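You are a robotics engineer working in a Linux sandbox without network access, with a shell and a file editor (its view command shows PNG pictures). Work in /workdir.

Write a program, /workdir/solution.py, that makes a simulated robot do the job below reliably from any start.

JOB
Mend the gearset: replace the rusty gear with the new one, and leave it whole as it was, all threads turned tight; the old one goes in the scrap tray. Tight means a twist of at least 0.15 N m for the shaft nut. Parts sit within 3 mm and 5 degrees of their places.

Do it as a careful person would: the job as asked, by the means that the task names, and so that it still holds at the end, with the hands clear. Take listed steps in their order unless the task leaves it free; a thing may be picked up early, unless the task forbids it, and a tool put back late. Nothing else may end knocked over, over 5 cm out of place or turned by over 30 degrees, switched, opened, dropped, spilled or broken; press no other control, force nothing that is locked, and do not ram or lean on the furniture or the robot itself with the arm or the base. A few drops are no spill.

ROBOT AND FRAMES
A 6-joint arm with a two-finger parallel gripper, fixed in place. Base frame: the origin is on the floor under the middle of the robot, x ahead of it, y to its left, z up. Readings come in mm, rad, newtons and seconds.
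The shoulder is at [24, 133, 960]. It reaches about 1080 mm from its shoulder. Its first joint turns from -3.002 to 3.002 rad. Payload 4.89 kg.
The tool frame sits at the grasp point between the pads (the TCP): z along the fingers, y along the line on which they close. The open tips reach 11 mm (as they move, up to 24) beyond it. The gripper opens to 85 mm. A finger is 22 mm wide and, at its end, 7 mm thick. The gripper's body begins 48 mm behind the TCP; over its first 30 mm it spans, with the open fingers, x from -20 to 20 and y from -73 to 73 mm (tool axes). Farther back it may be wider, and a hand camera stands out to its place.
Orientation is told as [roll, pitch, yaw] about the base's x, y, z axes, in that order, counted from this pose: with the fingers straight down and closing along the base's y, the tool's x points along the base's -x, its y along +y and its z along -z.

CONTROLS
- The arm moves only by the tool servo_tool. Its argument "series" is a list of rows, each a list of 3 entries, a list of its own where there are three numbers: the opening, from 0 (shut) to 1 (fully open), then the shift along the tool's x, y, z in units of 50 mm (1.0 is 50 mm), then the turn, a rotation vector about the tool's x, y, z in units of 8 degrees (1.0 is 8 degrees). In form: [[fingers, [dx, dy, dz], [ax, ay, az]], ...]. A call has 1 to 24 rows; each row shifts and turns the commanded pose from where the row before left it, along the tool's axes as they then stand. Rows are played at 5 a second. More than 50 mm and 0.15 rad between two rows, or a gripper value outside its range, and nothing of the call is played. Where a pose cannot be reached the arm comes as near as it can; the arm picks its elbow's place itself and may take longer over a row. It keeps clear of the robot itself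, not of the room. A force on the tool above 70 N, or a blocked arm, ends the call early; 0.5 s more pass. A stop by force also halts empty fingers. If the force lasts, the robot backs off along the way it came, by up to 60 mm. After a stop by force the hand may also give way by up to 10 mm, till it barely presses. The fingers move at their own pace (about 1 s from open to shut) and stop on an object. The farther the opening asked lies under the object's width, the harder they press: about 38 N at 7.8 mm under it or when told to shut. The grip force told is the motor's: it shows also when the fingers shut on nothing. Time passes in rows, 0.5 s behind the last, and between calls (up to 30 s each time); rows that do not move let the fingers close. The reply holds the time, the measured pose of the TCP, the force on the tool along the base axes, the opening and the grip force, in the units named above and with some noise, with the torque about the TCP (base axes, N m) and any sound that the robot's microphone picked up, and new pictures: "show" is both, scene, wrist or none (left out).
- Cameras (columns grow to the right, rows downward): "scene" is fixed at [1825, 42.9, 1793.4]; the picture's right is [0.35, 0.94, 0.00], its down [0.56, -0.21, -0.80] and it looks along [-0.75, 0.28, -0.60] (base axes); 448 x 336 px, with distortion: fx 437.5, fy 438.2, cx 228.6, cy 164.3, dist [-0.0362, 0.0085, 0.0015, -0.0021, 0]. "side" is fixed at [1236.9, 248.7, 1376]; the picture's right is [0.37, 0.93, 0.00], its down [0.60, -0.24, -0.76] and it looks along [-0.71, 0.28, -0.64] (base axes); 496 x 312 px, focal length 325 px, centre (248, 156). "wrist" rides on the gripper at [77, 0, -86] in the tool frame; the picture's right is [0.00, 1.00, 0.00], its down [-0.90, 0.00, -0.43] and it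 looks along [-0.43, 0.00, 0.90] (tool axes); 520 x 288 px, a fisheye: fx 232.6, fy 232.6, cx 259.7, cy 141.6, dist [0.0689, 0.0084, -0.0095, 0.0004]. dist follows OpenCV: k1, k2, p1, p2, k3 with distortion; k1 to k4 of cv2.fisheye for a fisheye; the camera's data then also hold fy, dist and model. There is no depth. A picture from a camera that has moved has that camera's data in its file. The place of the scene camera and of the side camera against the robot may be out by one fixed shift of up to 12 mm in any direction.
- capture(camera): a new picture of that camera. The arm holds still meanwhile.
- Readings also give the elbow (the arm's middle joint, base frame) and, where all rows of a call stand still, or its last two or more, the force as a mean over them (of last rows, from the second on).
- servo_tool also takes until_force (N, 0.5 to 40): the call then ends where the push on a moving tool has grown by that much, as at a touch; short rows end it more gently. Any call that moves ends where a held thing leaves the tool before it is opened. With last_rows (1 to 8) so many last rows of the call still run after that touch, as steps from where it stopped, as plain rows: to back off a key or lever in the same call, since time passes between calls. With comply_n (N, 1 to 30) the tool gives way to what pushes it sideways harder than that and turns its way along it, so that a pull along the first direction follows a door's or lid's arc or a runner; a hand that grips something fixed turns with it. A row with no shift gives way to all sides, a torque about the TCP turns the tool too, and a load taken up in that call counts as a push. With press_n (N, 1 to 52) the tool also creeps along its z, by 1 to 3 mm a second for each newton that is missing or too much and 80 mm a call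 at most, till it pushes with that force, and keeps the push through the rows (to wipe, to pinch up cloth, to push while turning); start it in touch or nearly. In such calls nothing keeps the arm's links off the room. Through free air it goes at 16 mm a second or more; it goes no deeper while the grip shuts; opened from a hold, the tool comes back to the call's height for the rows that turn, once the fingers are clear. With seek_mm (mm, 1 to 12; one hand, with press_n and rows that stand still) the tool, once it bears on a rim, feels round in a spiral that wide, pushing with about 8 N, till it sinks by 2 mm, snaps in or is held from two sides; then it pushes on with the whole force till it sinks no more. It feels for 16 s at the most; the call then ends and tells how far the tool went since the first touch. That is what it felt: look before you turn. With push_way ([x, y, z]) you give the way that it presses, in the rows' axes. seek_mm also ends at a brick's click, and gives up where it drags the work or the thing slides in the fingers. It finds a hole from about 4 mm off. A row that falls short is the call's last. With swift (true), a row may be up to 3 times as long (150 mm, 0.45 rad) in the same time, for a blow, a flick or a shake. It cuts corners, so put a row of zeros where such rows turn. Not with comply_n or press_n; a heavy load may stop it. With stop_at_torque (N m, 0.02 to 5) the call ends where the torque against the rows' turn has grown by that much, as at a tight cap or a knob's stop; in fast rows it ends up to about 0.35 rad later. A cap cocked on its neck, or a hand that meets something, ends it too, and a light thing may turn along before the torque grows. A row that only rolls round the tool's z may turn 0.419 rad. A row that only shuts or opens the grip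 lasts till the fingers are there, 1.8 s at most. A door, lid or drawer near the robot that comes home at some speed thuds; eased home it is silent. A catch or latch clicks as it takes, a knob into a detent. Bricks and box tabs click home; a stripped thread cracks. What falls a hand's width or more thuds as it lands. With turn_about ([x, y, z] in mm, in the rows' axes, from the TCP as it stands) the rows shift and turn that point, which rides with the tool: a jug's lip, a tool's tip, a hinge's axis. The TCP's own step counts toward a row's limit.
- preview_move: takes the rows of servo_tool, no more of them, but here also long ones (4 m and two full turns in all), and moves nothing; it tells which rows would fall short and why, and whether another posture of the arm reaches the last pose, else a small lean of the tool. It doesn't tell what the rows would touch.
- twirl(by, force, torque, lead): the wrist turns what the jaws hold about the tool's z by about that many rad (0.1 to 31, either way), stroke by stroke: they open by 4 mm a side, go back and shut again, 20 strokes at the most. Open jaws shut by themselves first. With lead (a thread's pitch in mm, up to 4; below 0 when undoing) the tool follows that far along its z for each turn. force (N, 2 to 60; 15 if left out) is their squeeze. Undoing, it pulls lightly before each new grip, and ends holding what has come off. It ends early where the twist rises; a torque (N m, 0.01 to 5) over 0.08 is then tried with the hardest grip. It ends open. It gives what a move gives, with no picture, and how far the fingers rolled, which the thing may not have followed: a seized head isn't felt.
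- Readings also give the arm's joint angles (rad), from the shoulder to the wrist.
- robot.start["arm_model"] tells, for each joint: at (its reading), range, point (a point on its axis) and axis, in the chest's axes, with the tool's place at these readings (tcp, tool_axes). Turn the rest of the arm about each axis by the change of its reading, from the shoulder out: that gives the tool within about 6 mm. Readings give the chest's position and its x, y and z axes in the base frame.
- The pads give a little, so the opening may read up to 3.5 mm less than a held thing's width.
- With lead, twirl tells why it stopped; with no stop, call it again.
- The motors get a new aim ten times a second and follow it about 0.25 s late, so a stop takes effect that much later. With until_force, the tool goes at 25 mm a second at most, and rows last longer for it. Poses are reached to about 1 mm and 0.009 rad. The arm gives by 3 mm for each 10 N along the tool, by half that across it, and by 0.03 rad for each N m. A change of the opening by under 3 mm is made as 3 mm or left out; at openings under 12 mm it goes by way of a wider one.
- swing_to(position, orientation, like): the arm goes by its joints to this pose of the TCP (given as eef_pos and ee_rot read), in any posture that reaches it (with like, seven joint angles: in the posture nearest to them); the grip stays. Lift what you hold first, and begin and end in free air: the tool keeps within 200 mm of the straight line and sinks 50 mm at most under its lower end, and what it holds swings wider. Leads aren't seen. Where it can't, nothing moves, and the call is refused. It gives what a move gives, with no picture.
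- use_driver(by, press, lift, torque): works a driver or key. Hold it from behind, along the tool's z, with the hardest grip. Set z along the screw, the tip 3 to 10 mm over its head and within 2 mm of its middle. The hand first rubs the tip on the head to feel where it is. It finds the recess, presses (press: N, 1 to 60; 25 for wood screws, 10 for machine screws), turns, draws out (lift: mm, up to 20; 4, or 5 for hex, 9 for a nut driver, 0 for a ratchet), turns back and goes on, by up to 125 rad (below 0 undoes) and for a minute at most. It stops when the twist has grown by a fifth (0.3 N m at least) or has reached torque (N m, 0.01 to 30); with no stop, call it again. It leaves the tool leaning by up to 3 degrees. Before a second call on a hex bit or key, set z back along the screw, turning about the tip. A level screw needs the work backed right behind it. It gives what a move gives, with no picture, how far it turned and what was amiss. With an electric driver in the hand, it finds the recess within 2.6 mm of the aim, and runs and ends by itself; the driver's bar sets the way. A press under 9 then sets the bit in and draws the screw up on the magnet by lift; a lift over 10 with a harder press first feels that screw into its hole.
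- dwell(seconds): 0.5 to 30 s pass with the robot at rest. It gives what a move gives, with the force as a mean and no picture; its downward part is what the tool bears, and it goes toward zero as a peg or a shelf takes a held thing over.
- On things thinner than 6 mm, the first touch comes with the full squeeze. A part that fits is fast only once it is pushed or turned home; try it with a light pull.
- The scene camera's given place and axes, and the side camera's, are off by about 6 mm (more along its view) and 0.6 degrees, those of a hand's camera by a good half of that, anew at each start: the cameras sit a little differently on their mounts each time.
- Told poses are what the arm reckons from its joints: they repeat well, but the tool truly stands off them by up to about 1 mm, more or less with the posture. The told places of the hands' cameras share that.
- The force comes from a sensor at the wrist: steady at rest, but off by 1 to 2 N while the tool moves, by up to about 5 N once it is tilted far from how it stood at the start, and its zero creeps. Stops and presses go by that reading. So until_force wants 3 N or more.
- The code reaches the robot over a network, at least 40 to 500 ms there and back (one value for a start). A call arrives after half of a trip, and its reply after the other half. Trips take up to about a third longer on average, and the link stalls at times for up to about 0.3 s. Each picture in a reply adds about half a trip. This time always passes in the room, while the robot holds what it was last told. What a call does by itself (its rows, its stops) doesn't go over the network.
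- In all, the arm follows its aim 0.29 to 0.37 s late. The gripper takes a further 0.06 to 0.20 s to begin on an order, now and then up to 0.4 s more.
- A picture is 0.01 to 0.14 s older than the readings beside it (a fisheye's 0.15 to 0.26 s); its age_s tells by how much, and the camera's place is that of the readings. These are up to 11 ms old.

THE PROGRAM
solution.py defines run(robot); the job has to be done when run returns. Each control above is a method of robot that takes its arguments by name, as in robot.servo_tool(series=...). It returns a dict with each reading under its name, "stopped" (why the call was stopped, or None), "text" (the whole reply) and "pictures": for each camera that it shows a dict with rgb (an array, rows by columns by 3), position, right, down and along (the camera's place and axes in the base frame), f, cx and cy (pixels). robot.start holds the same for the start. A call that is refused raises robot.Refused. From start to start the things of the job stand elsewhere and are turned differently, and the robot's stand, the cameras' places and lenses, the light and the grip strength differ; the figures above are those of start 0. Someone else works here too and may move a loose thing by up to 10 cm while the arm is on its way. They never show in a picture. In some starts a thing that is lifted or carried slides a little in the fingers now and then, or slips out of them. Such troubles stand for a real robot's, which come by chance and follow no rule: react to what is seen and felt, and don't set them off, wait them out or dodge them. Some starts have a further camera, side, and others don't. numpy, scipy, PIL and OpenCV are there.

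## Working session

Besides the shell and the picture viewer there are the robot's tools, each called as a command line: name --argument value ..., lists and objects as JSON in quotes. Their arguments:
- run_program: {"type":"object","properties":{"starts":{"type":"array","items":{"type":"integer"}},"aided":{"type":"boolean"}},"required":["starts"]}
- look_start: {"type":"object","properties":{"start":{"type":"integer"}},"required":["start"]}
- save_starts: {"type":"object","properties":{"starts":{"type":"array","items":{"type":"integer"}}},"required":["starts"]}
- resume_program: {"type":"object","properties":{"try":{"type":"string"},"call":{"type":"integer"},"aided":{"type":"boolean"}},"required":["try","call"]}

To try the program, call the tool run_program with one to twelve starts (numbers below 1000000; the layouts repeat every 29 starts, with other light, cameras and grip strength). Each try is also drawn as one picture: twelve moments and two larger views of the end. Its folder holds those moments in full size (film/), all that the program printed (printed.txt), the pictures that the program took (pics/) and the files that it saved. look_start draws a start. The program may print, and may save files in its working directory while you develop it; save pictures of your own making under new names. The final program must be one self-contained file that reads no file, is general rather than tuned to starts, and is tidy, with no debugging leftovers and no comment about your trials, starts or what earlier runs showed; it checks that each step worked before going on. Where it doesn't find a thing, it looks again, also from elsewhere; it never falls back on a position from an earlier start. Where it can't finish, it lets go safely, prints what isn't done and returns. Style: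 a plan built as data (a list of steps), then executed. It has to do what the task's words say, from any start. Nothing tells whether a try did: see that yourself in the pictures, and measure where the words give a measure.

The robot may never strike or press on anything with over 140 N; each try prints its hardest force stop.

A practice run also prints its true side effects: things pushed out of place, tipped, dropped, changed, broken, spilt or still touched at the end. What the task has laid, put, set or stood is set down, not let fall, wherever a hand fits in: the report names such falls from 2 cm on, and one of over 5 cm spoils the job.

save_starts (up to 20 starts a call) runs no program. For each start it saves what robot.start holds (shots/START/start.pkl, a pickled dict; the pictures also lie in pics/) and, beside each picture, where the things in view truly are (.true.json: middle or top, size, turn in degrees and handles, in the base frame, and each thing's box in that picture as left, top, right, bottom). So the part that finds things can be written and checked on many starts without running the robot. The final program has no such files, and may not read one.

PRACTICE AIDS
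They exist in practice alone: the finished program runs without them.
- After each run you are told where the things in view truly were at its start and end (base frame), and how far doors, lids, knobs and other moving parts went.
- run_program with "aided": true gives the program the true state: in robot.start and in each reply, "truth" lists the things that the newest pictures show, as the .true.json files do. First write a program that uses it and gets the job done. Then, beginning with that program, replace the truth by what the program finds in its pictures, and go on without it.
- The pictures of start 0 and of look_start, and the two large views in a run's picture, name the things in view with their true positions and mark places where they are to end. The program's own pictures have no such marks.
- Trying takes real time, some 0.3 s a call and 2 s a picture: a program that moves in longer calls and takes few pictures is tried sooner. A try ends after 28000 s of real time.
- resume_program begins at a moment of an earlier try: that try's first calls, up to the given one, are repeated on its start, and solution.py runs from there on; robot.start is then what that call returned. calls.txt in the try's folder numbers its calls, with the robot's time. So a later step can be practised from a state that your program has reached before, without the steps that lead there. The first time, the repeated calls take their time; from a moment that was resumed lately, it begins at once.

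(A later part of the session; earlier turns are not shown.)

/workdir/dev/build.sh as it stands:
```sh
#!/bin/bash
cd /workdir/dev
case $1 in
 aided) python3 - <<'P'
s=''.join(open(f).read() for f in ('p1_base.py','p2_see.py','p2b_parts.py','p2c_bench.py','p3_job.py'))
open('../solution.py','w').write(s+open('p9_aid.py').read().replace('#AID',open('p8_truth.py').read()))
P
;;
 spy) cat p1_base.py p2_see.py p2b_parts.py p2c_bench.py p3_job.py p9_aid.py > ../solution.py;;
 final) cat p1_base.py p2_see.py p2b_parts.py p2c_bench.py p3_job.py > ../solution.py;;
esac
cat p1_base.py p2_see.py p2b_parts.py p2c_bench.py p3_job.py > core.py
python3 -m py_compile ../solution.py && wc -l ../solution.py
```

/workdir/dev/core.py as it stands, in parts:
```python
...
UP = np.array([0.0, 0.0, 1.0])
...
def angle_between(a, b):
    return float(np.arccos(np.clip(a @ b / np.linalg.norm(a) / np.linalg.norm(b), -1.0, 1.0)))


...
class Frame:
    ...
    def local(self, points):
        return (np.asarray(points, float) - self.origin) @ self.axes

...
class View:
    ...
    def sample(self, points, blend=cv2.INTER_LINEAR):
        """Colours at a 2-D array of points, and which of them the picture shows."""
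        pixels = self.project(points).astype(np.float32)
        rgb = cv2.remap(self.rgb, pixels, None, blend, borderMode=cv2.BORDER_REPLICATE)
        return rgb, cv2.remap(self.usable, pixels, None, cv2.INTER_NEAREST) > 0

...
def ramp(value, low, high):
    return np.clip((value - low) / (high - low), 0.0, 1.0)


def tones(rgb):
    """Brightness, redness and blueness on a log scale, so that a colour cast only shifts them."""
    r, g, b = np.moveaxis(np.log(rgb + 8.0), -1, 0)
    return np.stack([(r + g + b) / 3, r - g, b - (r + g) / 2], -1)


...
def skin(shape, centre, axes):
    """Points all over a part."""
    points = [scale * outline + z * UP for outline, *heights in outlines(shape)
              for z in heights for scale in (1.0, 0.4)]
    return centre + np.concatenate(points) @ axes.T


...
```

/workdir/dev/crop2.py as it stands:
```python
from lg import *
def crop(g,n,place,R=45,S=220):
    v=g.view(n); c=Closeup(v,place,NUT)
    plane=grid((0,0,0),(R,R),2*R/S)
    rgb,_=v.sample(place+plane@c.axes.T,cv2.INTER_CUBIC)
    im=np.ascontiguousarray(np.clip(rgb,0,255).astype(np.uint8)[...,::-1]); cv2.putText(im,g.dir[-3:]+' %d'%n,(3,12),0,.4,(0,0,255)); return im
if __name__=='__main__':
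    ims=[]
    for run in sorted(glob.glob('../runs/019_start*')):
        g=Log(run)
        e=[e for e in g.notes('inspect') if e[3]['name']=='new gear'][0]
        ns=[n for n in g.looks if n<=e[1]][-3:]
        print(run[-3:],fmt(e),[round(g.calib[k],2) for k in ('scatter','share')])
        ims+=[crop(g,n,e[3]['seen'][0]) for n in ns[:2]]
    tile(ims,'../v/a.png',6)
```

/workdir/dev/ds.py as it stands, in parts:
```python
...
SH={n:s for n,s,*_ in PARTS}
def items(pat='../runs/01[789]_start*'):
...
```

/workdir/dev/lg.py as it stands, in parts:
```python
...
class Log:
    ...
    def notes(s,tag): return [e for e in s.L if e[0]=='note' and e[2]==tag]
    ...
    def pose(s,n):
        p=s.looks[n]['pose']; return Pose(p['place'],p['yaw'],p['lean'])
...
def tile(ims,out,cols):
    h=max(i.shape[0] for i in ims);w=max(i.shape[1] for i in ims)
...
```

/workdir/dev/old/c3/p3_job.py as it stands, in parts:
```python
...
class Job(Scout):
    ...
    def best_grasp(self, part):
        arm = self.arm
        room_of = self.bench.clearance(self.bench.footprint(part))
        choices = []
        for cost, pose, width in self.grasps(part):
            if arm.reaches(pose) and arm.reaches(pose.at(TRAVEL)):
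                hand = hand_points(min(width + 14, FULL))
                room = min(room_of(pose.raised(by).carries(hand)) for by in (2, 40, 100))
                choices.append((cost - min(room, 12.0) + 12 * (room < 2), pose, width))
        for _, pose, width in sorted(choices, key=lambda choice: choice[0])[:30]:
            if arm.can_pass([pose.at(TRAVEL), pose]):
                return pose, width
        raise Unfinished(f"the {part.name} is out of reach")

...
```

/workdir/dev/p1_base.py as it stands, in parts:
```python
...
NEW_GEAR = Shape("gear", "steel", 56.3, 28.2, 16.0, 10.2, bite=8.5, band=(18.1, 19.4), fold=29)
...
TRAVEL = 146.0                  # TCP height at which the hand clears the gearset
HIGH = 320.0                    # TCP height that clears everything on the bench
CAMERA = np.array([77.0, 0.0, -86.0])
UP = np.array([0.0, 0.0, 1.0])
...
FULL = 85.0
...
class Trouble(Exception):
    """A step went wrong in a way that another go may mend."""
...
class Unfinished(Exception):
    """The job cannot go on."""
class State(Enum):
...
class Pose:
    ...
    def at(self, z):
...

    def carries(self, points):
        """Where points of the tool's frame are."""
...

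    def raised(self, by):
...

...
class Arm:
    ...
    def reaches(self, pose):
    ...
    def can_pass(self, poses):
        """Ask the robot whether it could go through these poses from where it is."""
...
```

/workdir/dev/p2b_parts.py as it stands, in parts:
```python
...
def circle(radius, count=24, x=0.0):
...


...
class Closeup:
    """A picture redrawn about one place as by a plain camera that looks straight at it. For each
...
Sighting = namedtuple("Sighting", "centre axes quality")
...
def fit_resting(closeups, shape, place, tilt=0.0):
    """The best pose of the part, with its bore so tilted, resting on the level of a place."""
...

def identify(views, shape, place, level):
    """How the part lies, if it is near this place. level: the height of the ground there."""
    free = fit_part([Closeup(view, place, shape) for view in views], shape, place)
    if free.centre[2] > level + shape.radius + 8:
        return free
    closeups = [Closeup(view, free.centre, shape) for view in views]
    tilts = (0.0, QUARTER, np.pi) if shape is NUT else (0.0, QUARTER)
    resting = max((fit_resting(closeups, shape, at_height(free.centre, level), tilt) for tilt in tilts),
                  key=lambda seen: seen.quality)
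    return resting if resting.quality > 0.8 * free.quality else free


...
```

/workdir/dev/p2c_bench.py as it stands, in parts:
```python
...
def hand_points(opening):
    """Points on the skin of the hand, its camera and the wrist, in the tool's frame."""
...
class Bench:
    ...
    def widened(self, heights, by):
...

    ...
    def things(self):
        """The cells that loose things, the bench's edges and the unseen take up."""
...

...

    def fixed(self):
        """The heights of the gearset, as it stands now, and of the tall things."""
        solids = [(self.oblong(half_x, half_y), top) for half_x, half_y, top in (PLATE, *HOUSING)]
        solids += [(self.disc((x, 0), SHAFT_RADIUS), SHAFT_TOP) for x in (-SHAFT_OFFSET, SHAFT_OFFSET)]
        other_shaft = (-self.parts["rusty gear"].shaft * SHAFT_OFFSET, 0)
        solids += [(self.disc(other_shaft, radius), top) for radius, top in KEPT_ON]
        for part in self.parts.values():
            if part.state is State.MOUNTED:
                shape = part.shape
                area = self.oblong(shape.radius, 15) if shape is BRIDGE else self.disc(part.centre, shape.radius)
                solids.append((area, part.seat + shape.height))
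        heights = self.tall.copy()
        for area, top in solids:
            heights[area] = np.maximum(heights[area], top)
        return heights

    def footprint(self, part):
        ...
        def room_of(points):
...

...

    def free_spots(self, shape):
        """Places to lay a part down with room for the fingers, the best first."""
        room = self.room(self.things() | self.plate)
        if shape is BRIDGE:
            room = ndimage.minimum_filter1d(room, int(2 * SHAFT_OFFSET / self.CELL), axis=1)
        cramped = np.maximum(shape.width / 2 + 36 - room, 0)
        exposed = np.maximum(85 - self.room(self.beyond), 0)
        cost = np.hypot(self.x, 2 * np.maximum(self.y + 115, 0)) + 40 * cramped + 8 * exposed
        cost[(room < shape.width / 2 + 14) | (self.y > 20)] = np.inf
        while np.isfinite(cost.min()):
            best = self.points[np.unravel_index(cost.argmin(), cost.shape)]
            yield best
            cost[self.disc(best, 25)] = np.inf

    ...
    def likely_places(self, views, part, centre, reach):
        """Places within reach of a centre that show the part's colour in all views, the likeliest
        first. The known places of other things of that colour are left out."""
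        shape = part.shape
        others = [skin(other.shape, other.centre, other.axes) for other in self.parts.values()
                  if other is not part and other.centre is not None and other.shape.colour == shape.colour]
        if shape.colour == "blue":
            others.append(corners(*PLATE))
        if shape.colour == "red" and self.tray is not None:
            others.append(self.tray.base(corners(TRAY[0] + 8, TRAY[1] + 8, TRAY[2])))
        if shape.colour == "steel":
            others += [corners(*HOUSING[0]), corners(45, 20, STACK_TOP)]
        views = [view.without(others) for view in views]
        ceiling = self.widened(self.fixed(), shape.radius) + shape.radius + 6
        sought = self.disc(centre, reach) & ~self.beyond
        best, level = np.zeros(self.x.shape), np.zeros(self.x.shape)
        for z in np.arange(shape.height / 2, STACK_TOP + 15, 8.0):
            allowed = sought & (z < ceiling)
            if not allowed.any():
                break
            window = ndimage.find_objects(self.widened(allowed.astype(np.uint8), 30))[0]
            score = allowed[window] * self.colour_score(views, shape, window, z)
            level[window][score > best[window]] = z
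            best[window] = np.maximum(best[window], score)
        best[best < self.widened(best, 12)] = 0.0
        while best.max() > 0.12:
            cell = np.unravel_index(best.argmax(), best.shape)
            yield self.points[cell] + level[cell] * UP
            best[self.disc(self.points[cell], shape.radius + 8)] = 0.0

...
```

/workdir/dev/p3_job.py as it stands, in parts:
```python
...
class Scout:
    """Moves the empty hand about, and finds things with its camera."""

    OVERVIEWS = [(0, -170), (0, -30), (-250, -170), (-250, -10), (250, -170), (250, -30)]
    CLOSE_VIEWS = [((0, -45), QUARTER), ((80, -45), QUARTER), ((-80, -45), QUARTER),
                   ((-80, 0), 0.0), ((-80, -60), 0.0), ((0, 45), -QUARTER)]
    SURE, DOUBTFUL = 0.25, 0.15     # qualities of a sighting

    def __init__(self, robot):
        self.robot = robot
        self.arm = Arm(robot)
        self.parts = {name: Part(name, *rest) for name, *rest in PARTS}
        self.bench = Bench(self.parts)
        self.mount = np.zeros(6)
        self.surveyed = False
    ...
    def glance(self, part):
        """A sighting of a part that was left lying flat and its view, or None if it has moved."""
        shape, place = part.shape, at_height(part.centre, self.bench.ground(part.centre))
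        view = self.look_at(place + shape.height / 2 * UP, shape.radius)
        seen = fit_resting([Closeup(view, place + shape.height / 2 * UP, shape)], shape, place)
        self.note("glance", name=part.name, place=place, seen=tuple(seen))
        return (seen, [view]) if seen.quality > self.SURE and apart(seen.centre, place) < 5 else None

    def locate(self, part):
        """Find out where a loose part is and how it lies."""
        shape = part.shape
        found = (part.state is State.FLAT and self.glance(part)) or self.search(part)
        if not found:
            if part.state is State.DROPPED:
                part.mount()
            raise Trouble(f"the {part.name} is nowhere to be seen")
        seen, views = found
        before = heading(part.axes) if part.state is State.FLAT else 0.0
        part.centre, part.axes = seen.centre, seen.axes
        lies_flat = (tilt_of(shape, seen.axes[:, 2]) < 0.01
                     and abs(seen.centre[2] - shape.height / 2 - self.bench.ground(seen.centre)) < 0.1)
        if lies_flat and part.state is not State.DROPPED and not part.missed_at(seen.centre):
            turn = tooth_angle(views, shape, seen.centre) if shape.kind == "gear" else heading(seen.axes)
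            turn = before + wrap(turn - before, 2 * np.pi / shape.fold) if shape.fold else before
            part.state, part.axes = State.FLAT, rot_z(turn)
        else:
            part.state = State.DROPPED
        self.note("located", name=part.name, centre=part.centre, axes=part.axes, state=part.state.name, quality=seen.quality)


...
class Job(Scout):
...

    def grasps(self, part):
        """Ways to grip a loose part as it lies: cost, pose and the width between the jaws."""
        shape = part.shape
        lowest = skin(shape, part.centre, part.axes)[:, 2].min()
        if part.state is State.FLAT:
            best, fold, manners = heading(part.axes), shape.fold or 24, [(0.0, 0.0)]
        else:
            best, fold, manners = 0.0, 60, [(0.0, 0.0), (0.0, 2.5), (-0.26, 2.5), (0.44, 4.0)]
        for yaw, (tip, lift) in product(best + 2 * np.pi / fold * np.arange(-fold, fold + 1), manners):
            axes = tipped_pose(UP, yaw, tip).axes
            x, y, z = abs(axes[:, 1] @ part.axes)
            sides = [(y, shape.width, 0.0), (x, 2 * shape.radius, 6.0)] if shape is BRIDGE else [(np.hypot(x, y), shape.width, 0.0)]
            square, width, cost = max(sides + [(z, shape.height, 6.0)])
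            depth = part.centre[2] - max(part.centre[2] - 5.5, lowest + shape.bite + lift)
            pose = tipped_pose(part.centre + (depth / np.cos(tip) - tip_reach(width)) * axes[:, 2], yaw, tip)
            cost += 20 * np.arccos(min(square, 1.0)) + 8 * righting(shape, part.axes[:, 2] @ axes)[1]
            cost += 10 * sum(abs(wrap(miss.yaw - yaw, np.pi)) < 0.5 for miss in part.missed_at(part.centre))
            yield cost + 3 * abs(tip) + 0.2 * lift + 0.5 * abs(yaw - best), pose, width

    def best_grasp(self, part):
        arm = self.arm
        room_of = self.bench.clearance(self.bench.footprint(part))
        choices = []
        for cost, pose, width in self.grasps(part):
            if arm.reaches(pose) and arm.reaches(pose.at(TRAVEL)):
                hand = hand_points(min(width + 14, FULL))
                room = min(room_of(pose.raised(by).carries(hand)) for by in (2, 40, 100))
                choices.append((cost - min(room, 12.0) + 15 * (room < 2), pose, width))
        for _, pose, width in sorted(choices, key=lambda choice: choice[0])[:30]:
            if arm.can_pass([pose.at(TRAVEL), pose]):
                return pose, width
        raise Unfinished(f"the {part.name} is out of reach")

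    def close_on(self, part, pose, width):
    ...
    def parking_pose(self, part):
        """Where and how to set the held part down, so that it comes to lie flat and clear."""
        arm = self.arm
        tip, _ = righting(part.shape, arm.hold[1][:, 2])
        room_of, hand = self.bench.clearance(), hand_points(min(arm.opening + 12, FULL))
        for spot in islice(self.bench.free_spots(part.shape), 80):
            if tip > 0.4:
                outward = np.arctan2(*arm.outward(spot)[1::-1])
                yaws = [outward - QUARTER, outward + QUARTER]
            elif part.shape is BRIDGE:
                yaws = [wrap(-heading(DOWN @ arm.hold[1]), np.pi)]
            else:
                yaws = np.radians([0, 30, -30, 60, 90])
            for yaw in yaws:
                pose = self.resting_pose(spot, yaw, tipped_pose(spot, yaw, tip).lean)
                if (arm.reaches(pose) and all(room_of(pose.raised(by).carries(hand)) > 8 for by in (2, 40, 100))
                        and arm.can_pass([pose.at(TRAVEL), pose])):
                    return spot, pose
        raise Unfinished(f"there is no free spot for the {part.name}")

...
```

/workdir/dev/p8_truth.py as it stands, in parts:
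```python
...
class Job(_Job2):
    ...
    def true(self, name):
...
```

```bash
cd /workdir/dev && cat > ds2.py <<'E'
from ds import *
ims=[]
from crop2 import crop
for g,e,ns,name,c,ax,q,d in items():
    sh=SH[name]
    if d>=5 and q>.14 and (name!='new gear' or q>.26):
        tr=[t for n in ns for t in g.true(n,name)]
        print(g.dir[-3:],e[1],name,'d%.0f q%.2f tilt%.0f low%.0f'%(d,q,np.degrees(angle_between(ax[:,2],UP)),skin(sh,c,ax)[:,2].min()),c,min(tr,key=lambda t:np.linalg.norm(t[0]-c))[::2] if tr else None)
        ims.append(crop(g,ns[0],c,S=150))
tile(ims,'../v/a.png',9)
E
python3 ds2.py
```

```text
t56 320 second bearing d128 q0.16 tilt39 low14 [129.1  40.2  29.5] (array([ 71.2, -71.9,  10.2]), 168)
t56 334 second bearing d113 q0.15 tilt90 low4 [121.4  28.2  21.6] (array([ 71.2, -71.9,  10.2]), 168)
t56 379 second bearing d180 q0.16 tilt91 low3 [244.3 -22.2  21.1] (array([ 71.2, -71.9,  10.2]), 168)
t56 392 second bearing d112 q0.18 tilt90 low4 [121.   28.1  21.6] (array([ 71.2, -71.9,  10.2]), 168)
t56 405 second bearing d206 q0.19 tilt44 low17 [225.6  62.6  33.9] (array([ 71.2, -71.9,  10.2]), 168)
t56 733 second bearing d134 q0.18 tilt51 low16 [146.1 -35.9  33.5] (array([25.2, -0.9, 79.2]), 169)
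t56 745 second bearing d128 q0.15 tilt80 low3 [128.9  46.6  20.9] (array([25.2, -0.9, 79.2]), 169)
t56 813 second bearing d226 q0.17 tilt67 low9 [243.8 -21.1  27.3] (array([25.2, -0.9, 79.2]), 169)
t56 825 second bearing d226 q0.17 tilt90 low4 [242.7 -22.5  21.6] (array([25.2, -0.9, 79.2]), 169)
t56 837 second bearing d128 q0.16 tilt62 low1 [132.7 -36.5  19.7] (array([25.2, -0.9, 79.2]), 169)
t56 863 second bearing d999 q0.41 tilt0 low0 [  73.3 -123.5    6. ] None
t56 885 second bearing d999 q0.41 tilt0 low-0 [  15.6 -184.6    6. ] None
t57 286 second bearing d999 q0.21 tilt49 low14 [302.1 -48.7  31.7] None
t57 312 second bearing d999 q0.18 tilt50 low18 [ 307.3 -116.8   35.4] None
t57 324 second bearing d999 q0.17 tilt56 low-17 [ 201.5 -126.7    1.2] None
t57 337 second bearing d999 q0.17 tilt45 low16 [289.7 -40.2  33. ] None
t58 533 small black gear d6 q0.26 tilt0 low0 [-107.9    9.2    8. ] (array([-107.3,   11.9,   13.2]), 170)
t58 545 small black gear d5 q0.25 tilt0 low0 [-106.9   11.6    8. ] (array([-107.3,   11.9,   13.2]), 170)
t58 571 small black gear d999 q0.33 tilt0 low0 [-224.1  -64.7    8. ] None
t61 259 bridge plate d999 q0.50 tilt0 low0 [ 29.8 -93.9   4.5] None
t63 732 small black gear d999 q0.32 tilt0 low0 [-181.5 -136.9    8. ] None
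t64 244 bridge plate d8 q0.42 tilt3 low-7 [-30.2 -96.5  -1.2] (array([-30. , -96.6,   6.5]), 0)
t64 256 bridge plate d6 q0.43 tilt5 low-5 [-31.1 -97.9   0.6] (array([-30. , -96.6,   6.5]), 0)
t64 283 bridge plate d5 q0.45 tilt2 low-4 [  90.1 -115.1    1.2] (array([  90.9, -113.9,    6.5]), 0)
t64 390 first bearing d5 q0.38 tilt1 low-4 [-140.1 -115.5    2.6] (array([-139.1, -114.3,    7.5]), 0)
t64 474 second bearing d5 q0.38 tilt1 low-4 [-213.6 -129.4    2.4] (array([-213.1, -128.1,    7.5]), 0)
t64 540 small black gear d6 q0.29 tilt1 low-5 [ -59.2 -106.2    3.5] (array([ -58.1, -105.5,    9.5]), 0)
t64 784 large black gear d5 q0.29 tilt7 low9 [-159.4  -29.5   20.3] (array([-158.9,  -28.3,   25.5]), 0)
t64 796 large black gear d8 q0.29 tilt13 low4 [-158.5  -29.4   17.7] (array([-158.9,  -28.3,   25.5]), 0)
t64 821 large black gear d5 q0.34 tilt2 low-5 [-355.3  -58.9    4.3] (array([-354. ,  -57.8,    9.5]), 0)
t65 262 bridge plate d999 q0.49 tilt0 low0 [  -4.  -150.     4.5] None
t67 135 first nut d999 q0.46 tilt180 low0 [ -91.2 -148.3    6.5] None
102 207 new gear d439 q0.27 tilt68 low9 [212.9 206.4  38. ] (array([-177.3,    7. ,    8.4]), 0)
102 263 new gear d437 q0.34 tilt71 low15 [209.5 207.1  44.5] (array([-177.3,    7. ,    8.4]), 0)
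102 298 new gear d433 q0.27 tilt57 low28 [208.4 197.9  56.4] (array([-177.3,    7. ,    8.4]), 0)
```

View /workdir/v/a.png

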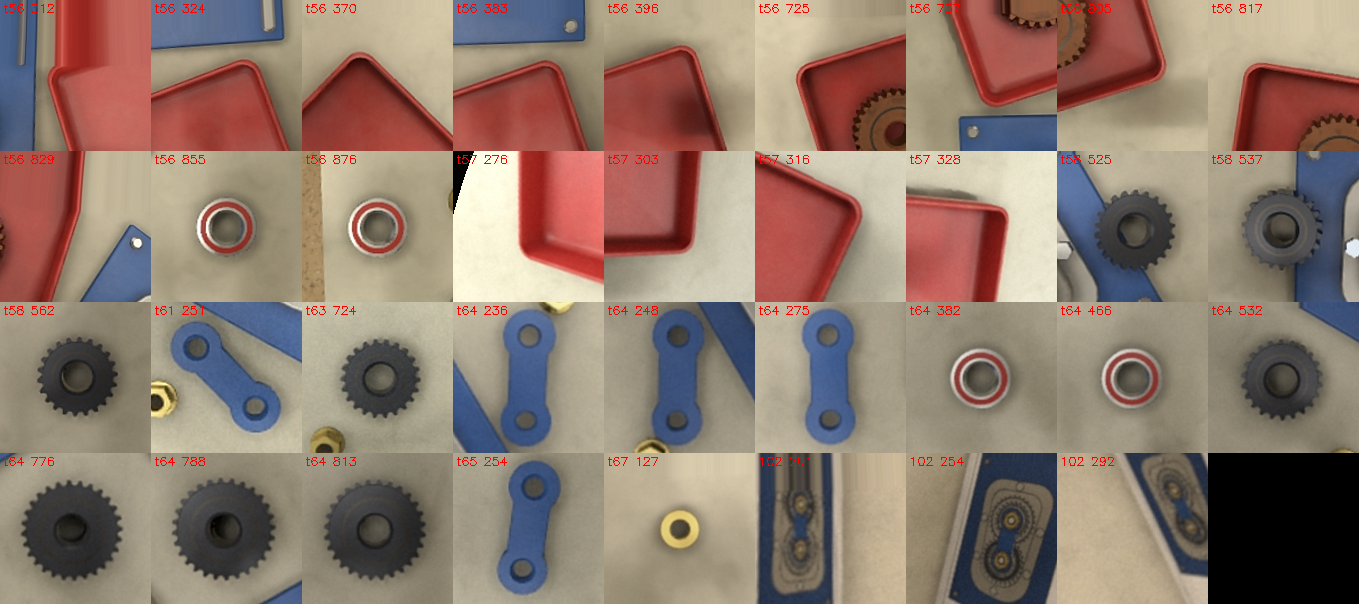

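```bash
cd /workdir/dev && cat bounds.py | head -40; python3 lg.py 019_start102 | grep -E "new gear|trouble" | cut -c1-170 | sed -n 1,32p
```

```text
import sys,time
from lg import *
ims=[]
for run in sys.argv[1:]:
    g=Log(run)
    parts={n:Part(n,*r) for n,*r in PARTS}
    for p in parts.values(): p.shaft*=-1; p.mount()
    parts['new gear'].state=State.UNSURE; parts['new gear'].centre=None
    b=Bench(parts); n0=g.notes('calib')[0][1]
    ns=[n for n in g.looks if n>n0][:6]; views=[g.view(n) for n in ns]
    for v in views: b.update(v)
    b.note_bounds(views); t0=time.time()
    c=list(islice(b.likely_places(views,parts['new gear'],(0,0),600),2)); t1=time.time()
    T=[t for n in ns for t in g.true(n,'new gear')][:1]; L=[t for n in ns for t in g.true(n,'gearset leaflet')][:1]
    sc,f=find_leaflet(views)
    print(run,c,T and T[0][0],'leaf %.2f'%sc,f.origin[:2],round(np.degrees(f.yaw)),L and ((L[0][0]-rot_z(L[0][1])[:,1]*96.5)[:2],round(np.degrees(L[0][1]))))
    im=np.dstack([b.things()*120+b.beyond*100,b.fixed()*0.8,0*b.x]).astype(np.uint8)
    if L:
        q=L[0][0]+corners(210,96.5,0)[[0,2,6,4]]@rot_z(L[0][1]).T; cv2.polylines(im,[np.int32((q[:,:2]+b.HALF)/2)],True,(0,0,255))
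    ims.append(cv2.resize(im[::-1].copy(),None,fx=.75,fy=.75))
tile(ims,'../v/a.png',4)
49 t59 step action=lay_out name=new gear
62 t83 inspect name=new gear place=[-180.   12.    8.] seen=[-177.5    7.5    8. ] tilt0 q0.25
84 t117 inspect name=new gear place=[-80.  46.   8.] seen=[-70.2  53.9  18.6] tilt101 q0.15
95 t133 inspect name=new gear place=[-64. -22. 112.] seen=[-52.9 -25.1  95.4] tilt59 q0.13
117 t156 fullsearch name=new gear
127 t171 inspect name=new gear place=[186. 190.  40.] seen=[192.6 204.5  33.7] tilt65 q0.26
127 t171 located name=new gear centre=[192.6 204.5  33.7] axes=bore[0.7 9.  4.2] state=DROPPED quality=0.26
128 t171 grasp name=new gear pose=[192.6 204.5  48. ] yaw-96 lean[ 0. -0.] width=56.30
130 t182 trouble text=the fingers did not get hold of the new gear name=new gear
153 t219 inspect name=new gear place=[218. 192.  80.] seen=[207.5 214.3  57.3] tilt86 q0.21
164 t234 inspect name=new gear place=[146. 196.  48.] seen=[160.6 184.4  53.3] tilt63 q0.13
175 t252 inspect name=new gear place=[192. 190.  80.] seen=[202.  202.8  55.5] tilt74 q0.21
187 t269 trouble text=the arm did not get where it was sent name=new gear
207 t293 inspect name=new gear place=[196. 190.  56.] seen=[212.9 206.4  38. ] tilt68 q0.27
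207 t293 located name=new gear centre=[212.9 206.4  38. ] axes=bore[0.4 9.3 3.7] state=DROPPED quality=0.27
208 t293 grasp name=new gear pose=[212.9 206.4  52.3] yaw-90 lean[0. 0.] width=56.30
210 t303 trouble text=the fingers did not get hold of the new gear name=new gear
233 t337 inspect name=new gear place=[204. 188.  64.] seen=[212.4 198.3  76.1] tilt93 q0.22
242 t350 inspect name=new gear place=[182. 190.  48.] seen=[196.7 193.4  56. ] tilt59 q0.25
251 t362 inspect name=new gear place=[138. 192.  56.] seen=[149.2 188.8  48.8] tilt65 q0.13
263 t381 inspect name=new gear place=[218. 192.  64.] seen=[209.5 207.1  44.5] tilt71 q0.34
263 t381 located name=new gear centre=[209.5 207.1  44.5] axes=bore[0.2 9.5 3.2] state=DROPPED quality=0.34
264 t381 grasp name=new gear pose=[209.5 207.1  58.8] yaw-120 lean[ 0. -0.] width=56.30
268 t392 trouble text=the fingers did not get hold of the new gear name=new gear
289 t421 inspect name=new gear place=[206. 190.  72.] seen=[209.7 203.8  64.5] tilt106 q0.22
298 t434 inspect name=new gear place=[212. 190.  56.] seen=[208.4 197.9  56.4] tilt57 q0.27
307 t446 inspect name=new gear place=[ 22. 202.  80.] seen=[ 10.9 217.5  57.8] tilt72 q0.23
319 t466 inspect name=new gear place=[224. 188.  64.] seen=[217.  198.5  43.6] tilt49 q0.22
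339 t488 fullsearch name=new gear
352 t511 inspect name=new gear place=[-180.   12.    8.] seen=[-177.9    7.6    8. ] tilt0 q0.25
365 t534 inspect name=new gear place=[-78. -44.   8.] seen=[-88.8 -30.2  23.9] tilt81 q0.18
377 t553 inspect name=new gear place=[126. -10.   8.] seen=[128.4 -31.8  28.4] tilt90 q0.16
```

```bash
cd /workdir/dev && python3 lg.py 019_start108 | grep -E "large black|trouble" | cut -c1-170 | tail -34
```

```text
281 t799 grasp name=large black gear pose=[ 49.7 -24.7  50.8] yaw132 lean[11. 10.] width=55.00
295 t838 down name=large black gear touched=True short=-1.71 pose=[258.6 -94.   35.6] yaw0 lean[-0. 10.]
309 t858 inspect name=large black gear place=[254. -94.   8.] seen=[254.1 -95.1   8. ] tilt0 q0.30
309 t858 located name=large black gear centre=[254.1 -95.1   8. ] axes=bore[ 0.  0. 10.] state=FLAT quality=0.30
323 t885 trouble text=the synchro ring left the fingers name=synchro ring
360 t958 trouble text=the rusty gear left the fingers name=rusty gear
504 t1218 step action=put_on name=large black gear
507 t1222 glance name=large black gear place=[254.1 -95.1   0. ] seen=[252.5 -95.5   8. ] tilt0 q0.31
507 t1222 located name=large black gear centre=[252.5 -95.5   8. ] axes=bore[ 0.  0. 10.] state=FLAT quality=0.31
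508 t1222 grasp name=large black gear pose=[252.5 -95.5  22.6] yaw43 lean[-0.  0.] width=55.00
515 t1238 trouble text=the large black gear left the fingers name=large black gear
540 t1271 inspect name=large black gear place=[236. -82.   8.] seen=[236.8 -82.4   8. ] tilt0 q0.30
540 t1271 located name=large black gear centre=[236.8 -82.4   8. ] axes=bore[ 0.  0. 10.] state=DROPPED quality=0.30
541 t1271 grasp name=large black gear pose=[236.8 -82.4  22.6] yaw36 lean[-0.  0.] width=55.00
550 t1294 trouble text=the large black gear left the fingers name=large black gear
572 t1323 inspect name=large black gear place=[196. -88.   8.] seen=[195.7 -86.8   8. ] tilt0 q0.30
572 t1323 located name=large black gear centre=[195.7 -86.8   8. ] axes=bore[ 0.  0. 10.] state=DROPPED quality=0.30
573 t1323 grasp name=large black gear pose=[195.7 -86.8  22.6] yaw72 lean[-0.  0.] width=55.00
586 t1357 down name=large black gear touched=True short=0.68 pose=[-282.  -102.1   22.6] yaw0 lean[-0.  0.]
599 t1376 inspect name=large black gear place=[-282. -102.    8.] seen=[-280.6 -101.6    8. ] tilt0 q0.31
599 t1376 located name=large black gear centre=[-280.6 -101.6    8. ] axes=bore[ 0.  0. 10.] state=FLAT quality=0.31
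600 t1376 grasp name=large black gear pose=[-280.6 -101.6   22.6] yaw-56 lean[0. 0.] width=55.00
614 t1414 bound name=large black gear before=82.40 after=81.80 aside=[0. 0. 0.] force=[-0.7  0.7  7.1]
618 t1423 bound name=large black gear before=82.10 after=81.60 aside=[0.  0.  0.1] force=[-0.2  1.1  6.3]
622 t1432 bound name=large black gear before=81.70 after=81.10 aside=[ 0.  0. -0.] force=[0.3 2.1 6.8]
626 t1440 bound name=large black gear before=81.30 after=81.00 aside=[0. 0. 0.] force=[-0.4  0.2  6.8]
628 t1443 short name=large black gear short=5.60
628 t1443 trouble text=the large black gear stopped 5.6 mm above its seat name=large black gear
635 t1460 down name=large black gear touched=True short=4.98 pose=[ 294.2 -130.    22.6] yaw0 lean[-0.  0.]
641 t1468 glance name=large black gear place=[ 294.3 -130.     0. ] seen=[ 293.1 -128.6    8. ] tilt0 q0.29
641 t1468 located name=large black gear centre=[ 293.1 -128.6    8. ] axes=bore[ 0.  0. 10.] state=FLAT quality=0.29
642 t1468 grasp name=large black gear pose=[ 293.1 -128.6   22.6] yaw47 lean[-0.  0.] width=55.00
657 t1504 short name=large black gear short=0.50
662 t1513 top name=large black gear short=0.09
```

```bash
cd /workdir/dev && python3 - <<'E'
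from lg import *
for run in sorted(glob.glob('../runs/01[89]_start*')):
    g=Log(run); s=g.calls[0][4]
    sh=g.F.local(np.add(s["chest position"], s["arm_model"]["point"][0]))
    sp=np.array([e[3]['pose']['place'][:2] for e in g.notes('down') if e[3]['name']!='rusty gear'])
    far=np.hypot(*(sp-sh[:2]).T)
    print(run[-3:],sh.round(),'%.0f'%np.hypot(*sh[:2]),'far',far.min().round(),far.max().round(),'x',sp[:,0].min().round(),sp[:,0].max().round(),'y',sp[:,1].min().round(),sp[:,1].max().round())
E
python3 bounds.py 019_start102 019_start106 019_start111 019_start110 019_start100 019_start101 019_start109 019_start105 | cut -c1-200
```

```text
t58 [-480. -489.  241.] 685 far 401.0 803.0 x -304.0 242.0 y -138.0 6.0
t59 [-430. -440.  240.] 616 far 423.0 683.0 x -297.0 177.0 y -130.0 -2.0
019_start102 [array([-178.,    6.,    8.]), array([174., 182.,  64.])] [-177.3    7.     8.4] leaf 0.70 [117.5 202.5] -3 (array([111.8, 202.4]), -3)
019_start106 [array([ -60., -150.,    8.]), array([ 80., 158.,  88.])] [ -62.1 -150.4    8.2] leaf 0.72 [ 20.  167.5] 1 (array([ 16.1, 167.5]), 1)
019_start111 [array([-138.,  -98.,    8.]), array([240.,   4.,   8.])] [-139.   -96.5    8.7] leaf 0.68 [ 47.5 222.5] 0 (array([ 44. , 223.9]), 0)
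019_start110 [array([-240.,  -16.,    8.]), array([ 78., -42.,   8.])] [-242.8  -16.9    8.3] leaf 0.68 [-12.5  95. ] -2 (array([-12.4,  95.2]), -2)
019_start100 [array([-354.,   32.,    8.]), array([ 92., 132.,  80.])] [-356.5   32.9    8.2] leaf 0.69 [ 25.  167.5] -17 (array([ 23.3, 168.5]), -17)
019_start101 [array([-142.,  -44.,    8.]), array([106., -42.,  16.])] [-141.7  -44.9    8.2] leaf 0.73 [-60.  102.5] 6 (array([-49.8, 103.9]), 6)
019_start109 [array([-284.,   50.,    8.]), array([166.,  52.,  16.])] [-286.    49.6    8.1] leaf 0.53 [ 52.5 220. ] -5 (array([ 36.9, 222.6]), -7)
019_start105 [array([-220.,  -22.,    8.]), array([ 12., 112.,  80.])] [-220.9  -22.7    7.8] leaf 0.72 [-60. 125.] 0 (array([-73.5, 126.8]), -1)Traceback (most recent call last):
  File "<stdin>", line 6, in <module>
ValueError: operands could not be broadcast together with shapes (0,) (2,) 
```

View /workdir/v/a.png

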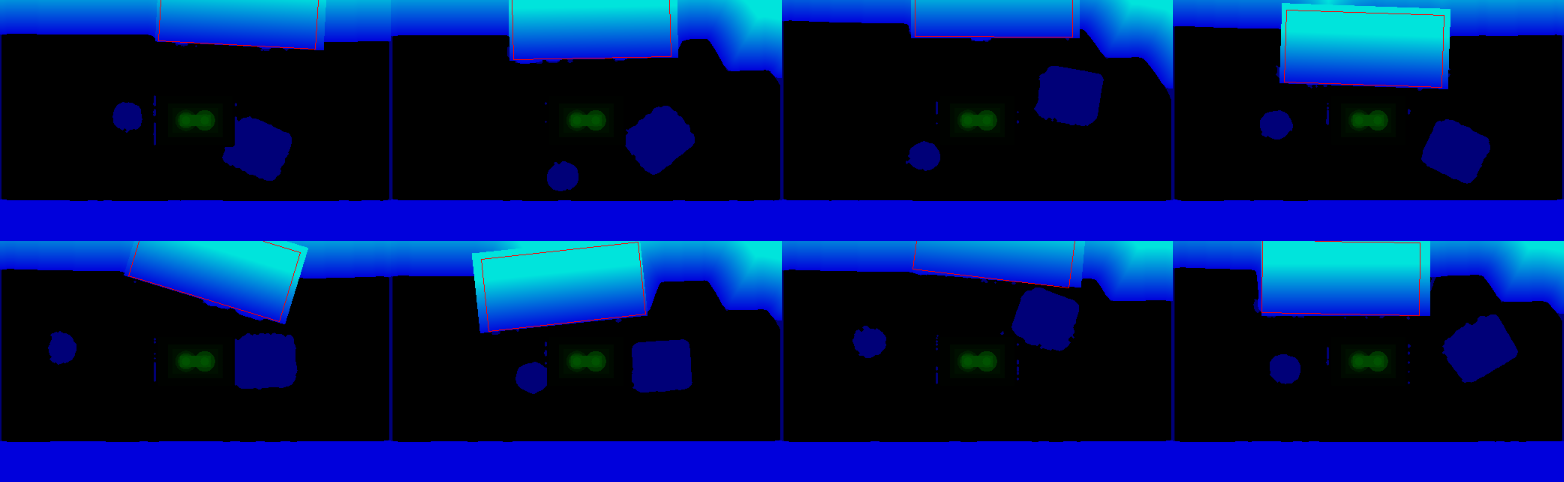

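```bash
cd /workdir/dev && cat > ed.py <<'E'
def sub(f,old,new):
    s=open(f).read(); assert s.count(old)==1,(f,old,s.count(old)); open(f,'w').write(s.replace(old,new))
E
python3 - <<'E'
from ed import sub
sub('p2b_parts.py','''def identify(views, shape, place, level):
''','''def confirmed(views, shape, seen):
    """Plain steel tells little, so a sighting of the new gear counts by the groove on its face."""
    if shape is not NEW_GEAR:
        return seen
    rings = np.array([circle(np.mean(shape.band) + by, 48) for by in (-2.8, -0.6, 0.0, 0.6, 2.8)])
    shares = []
    for view in views:
        face = np.copysign(shape.height / 2, (view.place - seen.centre) @ seen.axes[:, 2])
        rgb, shown = view.sample(seen.centre + (rings + face * UP) @ seen.axes.T)
        inner, *groove, outer = tones(rgb)[..., 0]
        shares.append(np.mean(shown.all(0) & (np.minimum(inner, outer) > np.min(groove, 0) + 0.05)))
    return seen._replace(quality=1.5 * ramp(max(shares), 0.25, 0.75) * seen.quality)


def identify(views, shape, place, level):
''')
sub('p2b_parts.py','''        return free
''','''        return confirmed(views, shape, free)
''')
sub('p2b_parts.py','''    return resting if resting.quality > 0.8 * free.quality else free
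''','''    return confirmed(views, shape, resting if resting.quality > 0.8 * free.quality else free)
''')
sub('p3_job.py','''        seen = fit_resting([Closeup(view, place + shape.height / 2 * UP, shape)], shape, place)
''','''        closeup = Closeup(view, place + shape.height / 2 * UP, shape)
        seen = confirmed([view], shape, fit_resting([closeup], shape, place))
''')
sub('p3_job.py','SURE, DOUBTFUL = 0.25, 0.15','SURE, DOUBTFUL = 0.22, 0.14')
sub('p2c_bench.py','''    def fixed(self):
        """The heights of the gearset, as it stands now, and of the tall things."""
''','''    def gearset(self):
        """The heights of the gearset as it stands now."""
''')
sub('p2c_bench.py','''        heights = self.tall.copy()
        for area, top in solids:
            heights[area] = np.maximum(heights[area], top)
        return heights
''','''        return np.max([area * top for area, top in solids], 0)

    def fixed(self):
        return np.maximum(self.gearset(), self.tall)
''')
sub('p2c_bench.py','ceiling = self.widened(self.fixed(), shape.radius)','ceiling = self.widened(self.gearset(), shape.radius)')
sub('p2c_bench.py','''    def free_spots(self, shape):
        """Places to lay a part down with room for the fingers, the best first."""
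''','''    def free_spots(self, shape, shoulder):
        """Places to lay a part down, with room for the fingers and in easy reach, the best first."""
''')
sub('p2c_bench.py','''        cost = np.hypot(self.x, 2 * np.maximum(self.y + 115, 0)) + 40 * cramped + 8 * exposed
        cost[(room < shape.width / 2 + 14) | (self.y > 20)] = np.inf
''','''        far = np.hypot(self.x - shoulder[0], self.y - shoulder[1])
        strained = abs(far - np.clip(far, *EASY_REACH))
        cost = np.hypot(self.x, 2 * np.maximum(self.y + 115, 0)) + 40 * cramped + 8 * (exposed + strained)
        cost[(room < shape.width / 2 + 14) | (self.y > 80)] = np.inf
''')
sub('p1_base.py','''CAMERA = np.array''','''EASY_REACH = (400.0, 790.0)     # level distances from the shoulder
CAMERA = np.array''')
sub('p3_job.py','self.bench.free_spots(part.shape)','self.bench.free_spots(part.shape, arm.frame.local(arm.shoulder))')
sub('p3_job.py','''                if (arm.reaches(pose) and all(room_of(pose.raised(by).carries(hand)) > 8 for by in (2, 40, 100))
                        and arm.can_pass([pose.at(TRAVEL), pose])):
''','''                if self.room_above(pose, hand, room_of) > 8 and arm.can_pass([pose.at(TRAVEL), pose]):
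''')
sub('p3_job.py','''            if arm.reaches(pose) and arm.reaches(pose.at(TRAVEL)):
                hand = hand_points(min(width + 14, FULL))
                room = min(room_of(pose.raised(by).carries(hand)) for by in (2, 40, 100))
                choices.append((cost - min(room, 12.0) + 12 * (room < 2), pose, width))
'''.replace('12 * (room','15 * (room'),'''            room = self.room_above(pose, hand_points(min(width + 14, FULL)), room_of)
            if room >= 0:
                choices.append((cost - min(room, 8.0) + 18 * (room < 2), pose, width))
''')
sub('p3_job.py','''        raise Unfinished(f"the {part.name} is out of reach")
''','''        part.state = State.DROPPED
        raise Trouble(f"the {part.name} is out of reach")
''')
sub('p3_job.py','''            if arm.reaches(pose) and arm.reaches(pose.at(TRAVEL)):
                room = min(room_of(pose.raised(by).carries(hand)) for by in (2, 40, 100))
''','''            room = self.room_above(pose, hand, room_of)
            if room >= 0:
''')
sub('p3_job.py','''    def grasps(self, part):
''','''    def room_above(self, pose, hand, room_of):
        """The least room beside the hand as it comes down to a pose; below 0 if out of reach."""
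        if not (self.arm.reaches(pose) and self.arm.reaches(pose.at(TRAVEL))):
            return -1.0
        return min(room_of(pose.raised(by).carries(hand)) for by in (2, 40, 100))

    def grasps(self, part):
''')
sub('p3_job.py','''            yield cost + 3 * abs(tip) + 0.2 * lift + 0.5 * abs(yaw - best), pose, width
''','''            cost += 3.0 * (part.state is State.FLAT and abs(yaw - best) > 0.01)
            yield cost + 3 * abs(tip) + 0.2 * lift + 0.5 * abs(yaw - best), pose, width
''')
E
./build.sh spy; python3 - <<'E'
import sys; sys.path.insert(0,'/workdir/dev')
from ds import *
T=[];F=[]
for g,e,ns,name,c,ax,q,d in items('/workdir/runs/01[789]_start*'):
    if name=='new gear':
        s=confirmed([g.view(n) for n in ns],NEW_GEAR,Sighting(c,ax,q)); (T if d<5 else F).append(s.quality)
print(np.sort(T)[:6].round(2)*100,np.sort(F)[-6:].round(2)*100)
E
```

```text
1799 ../solution.py
[21. 35. 35. 35. 35. 36.] [0. 0. 0. 1. 1. 7.]
```

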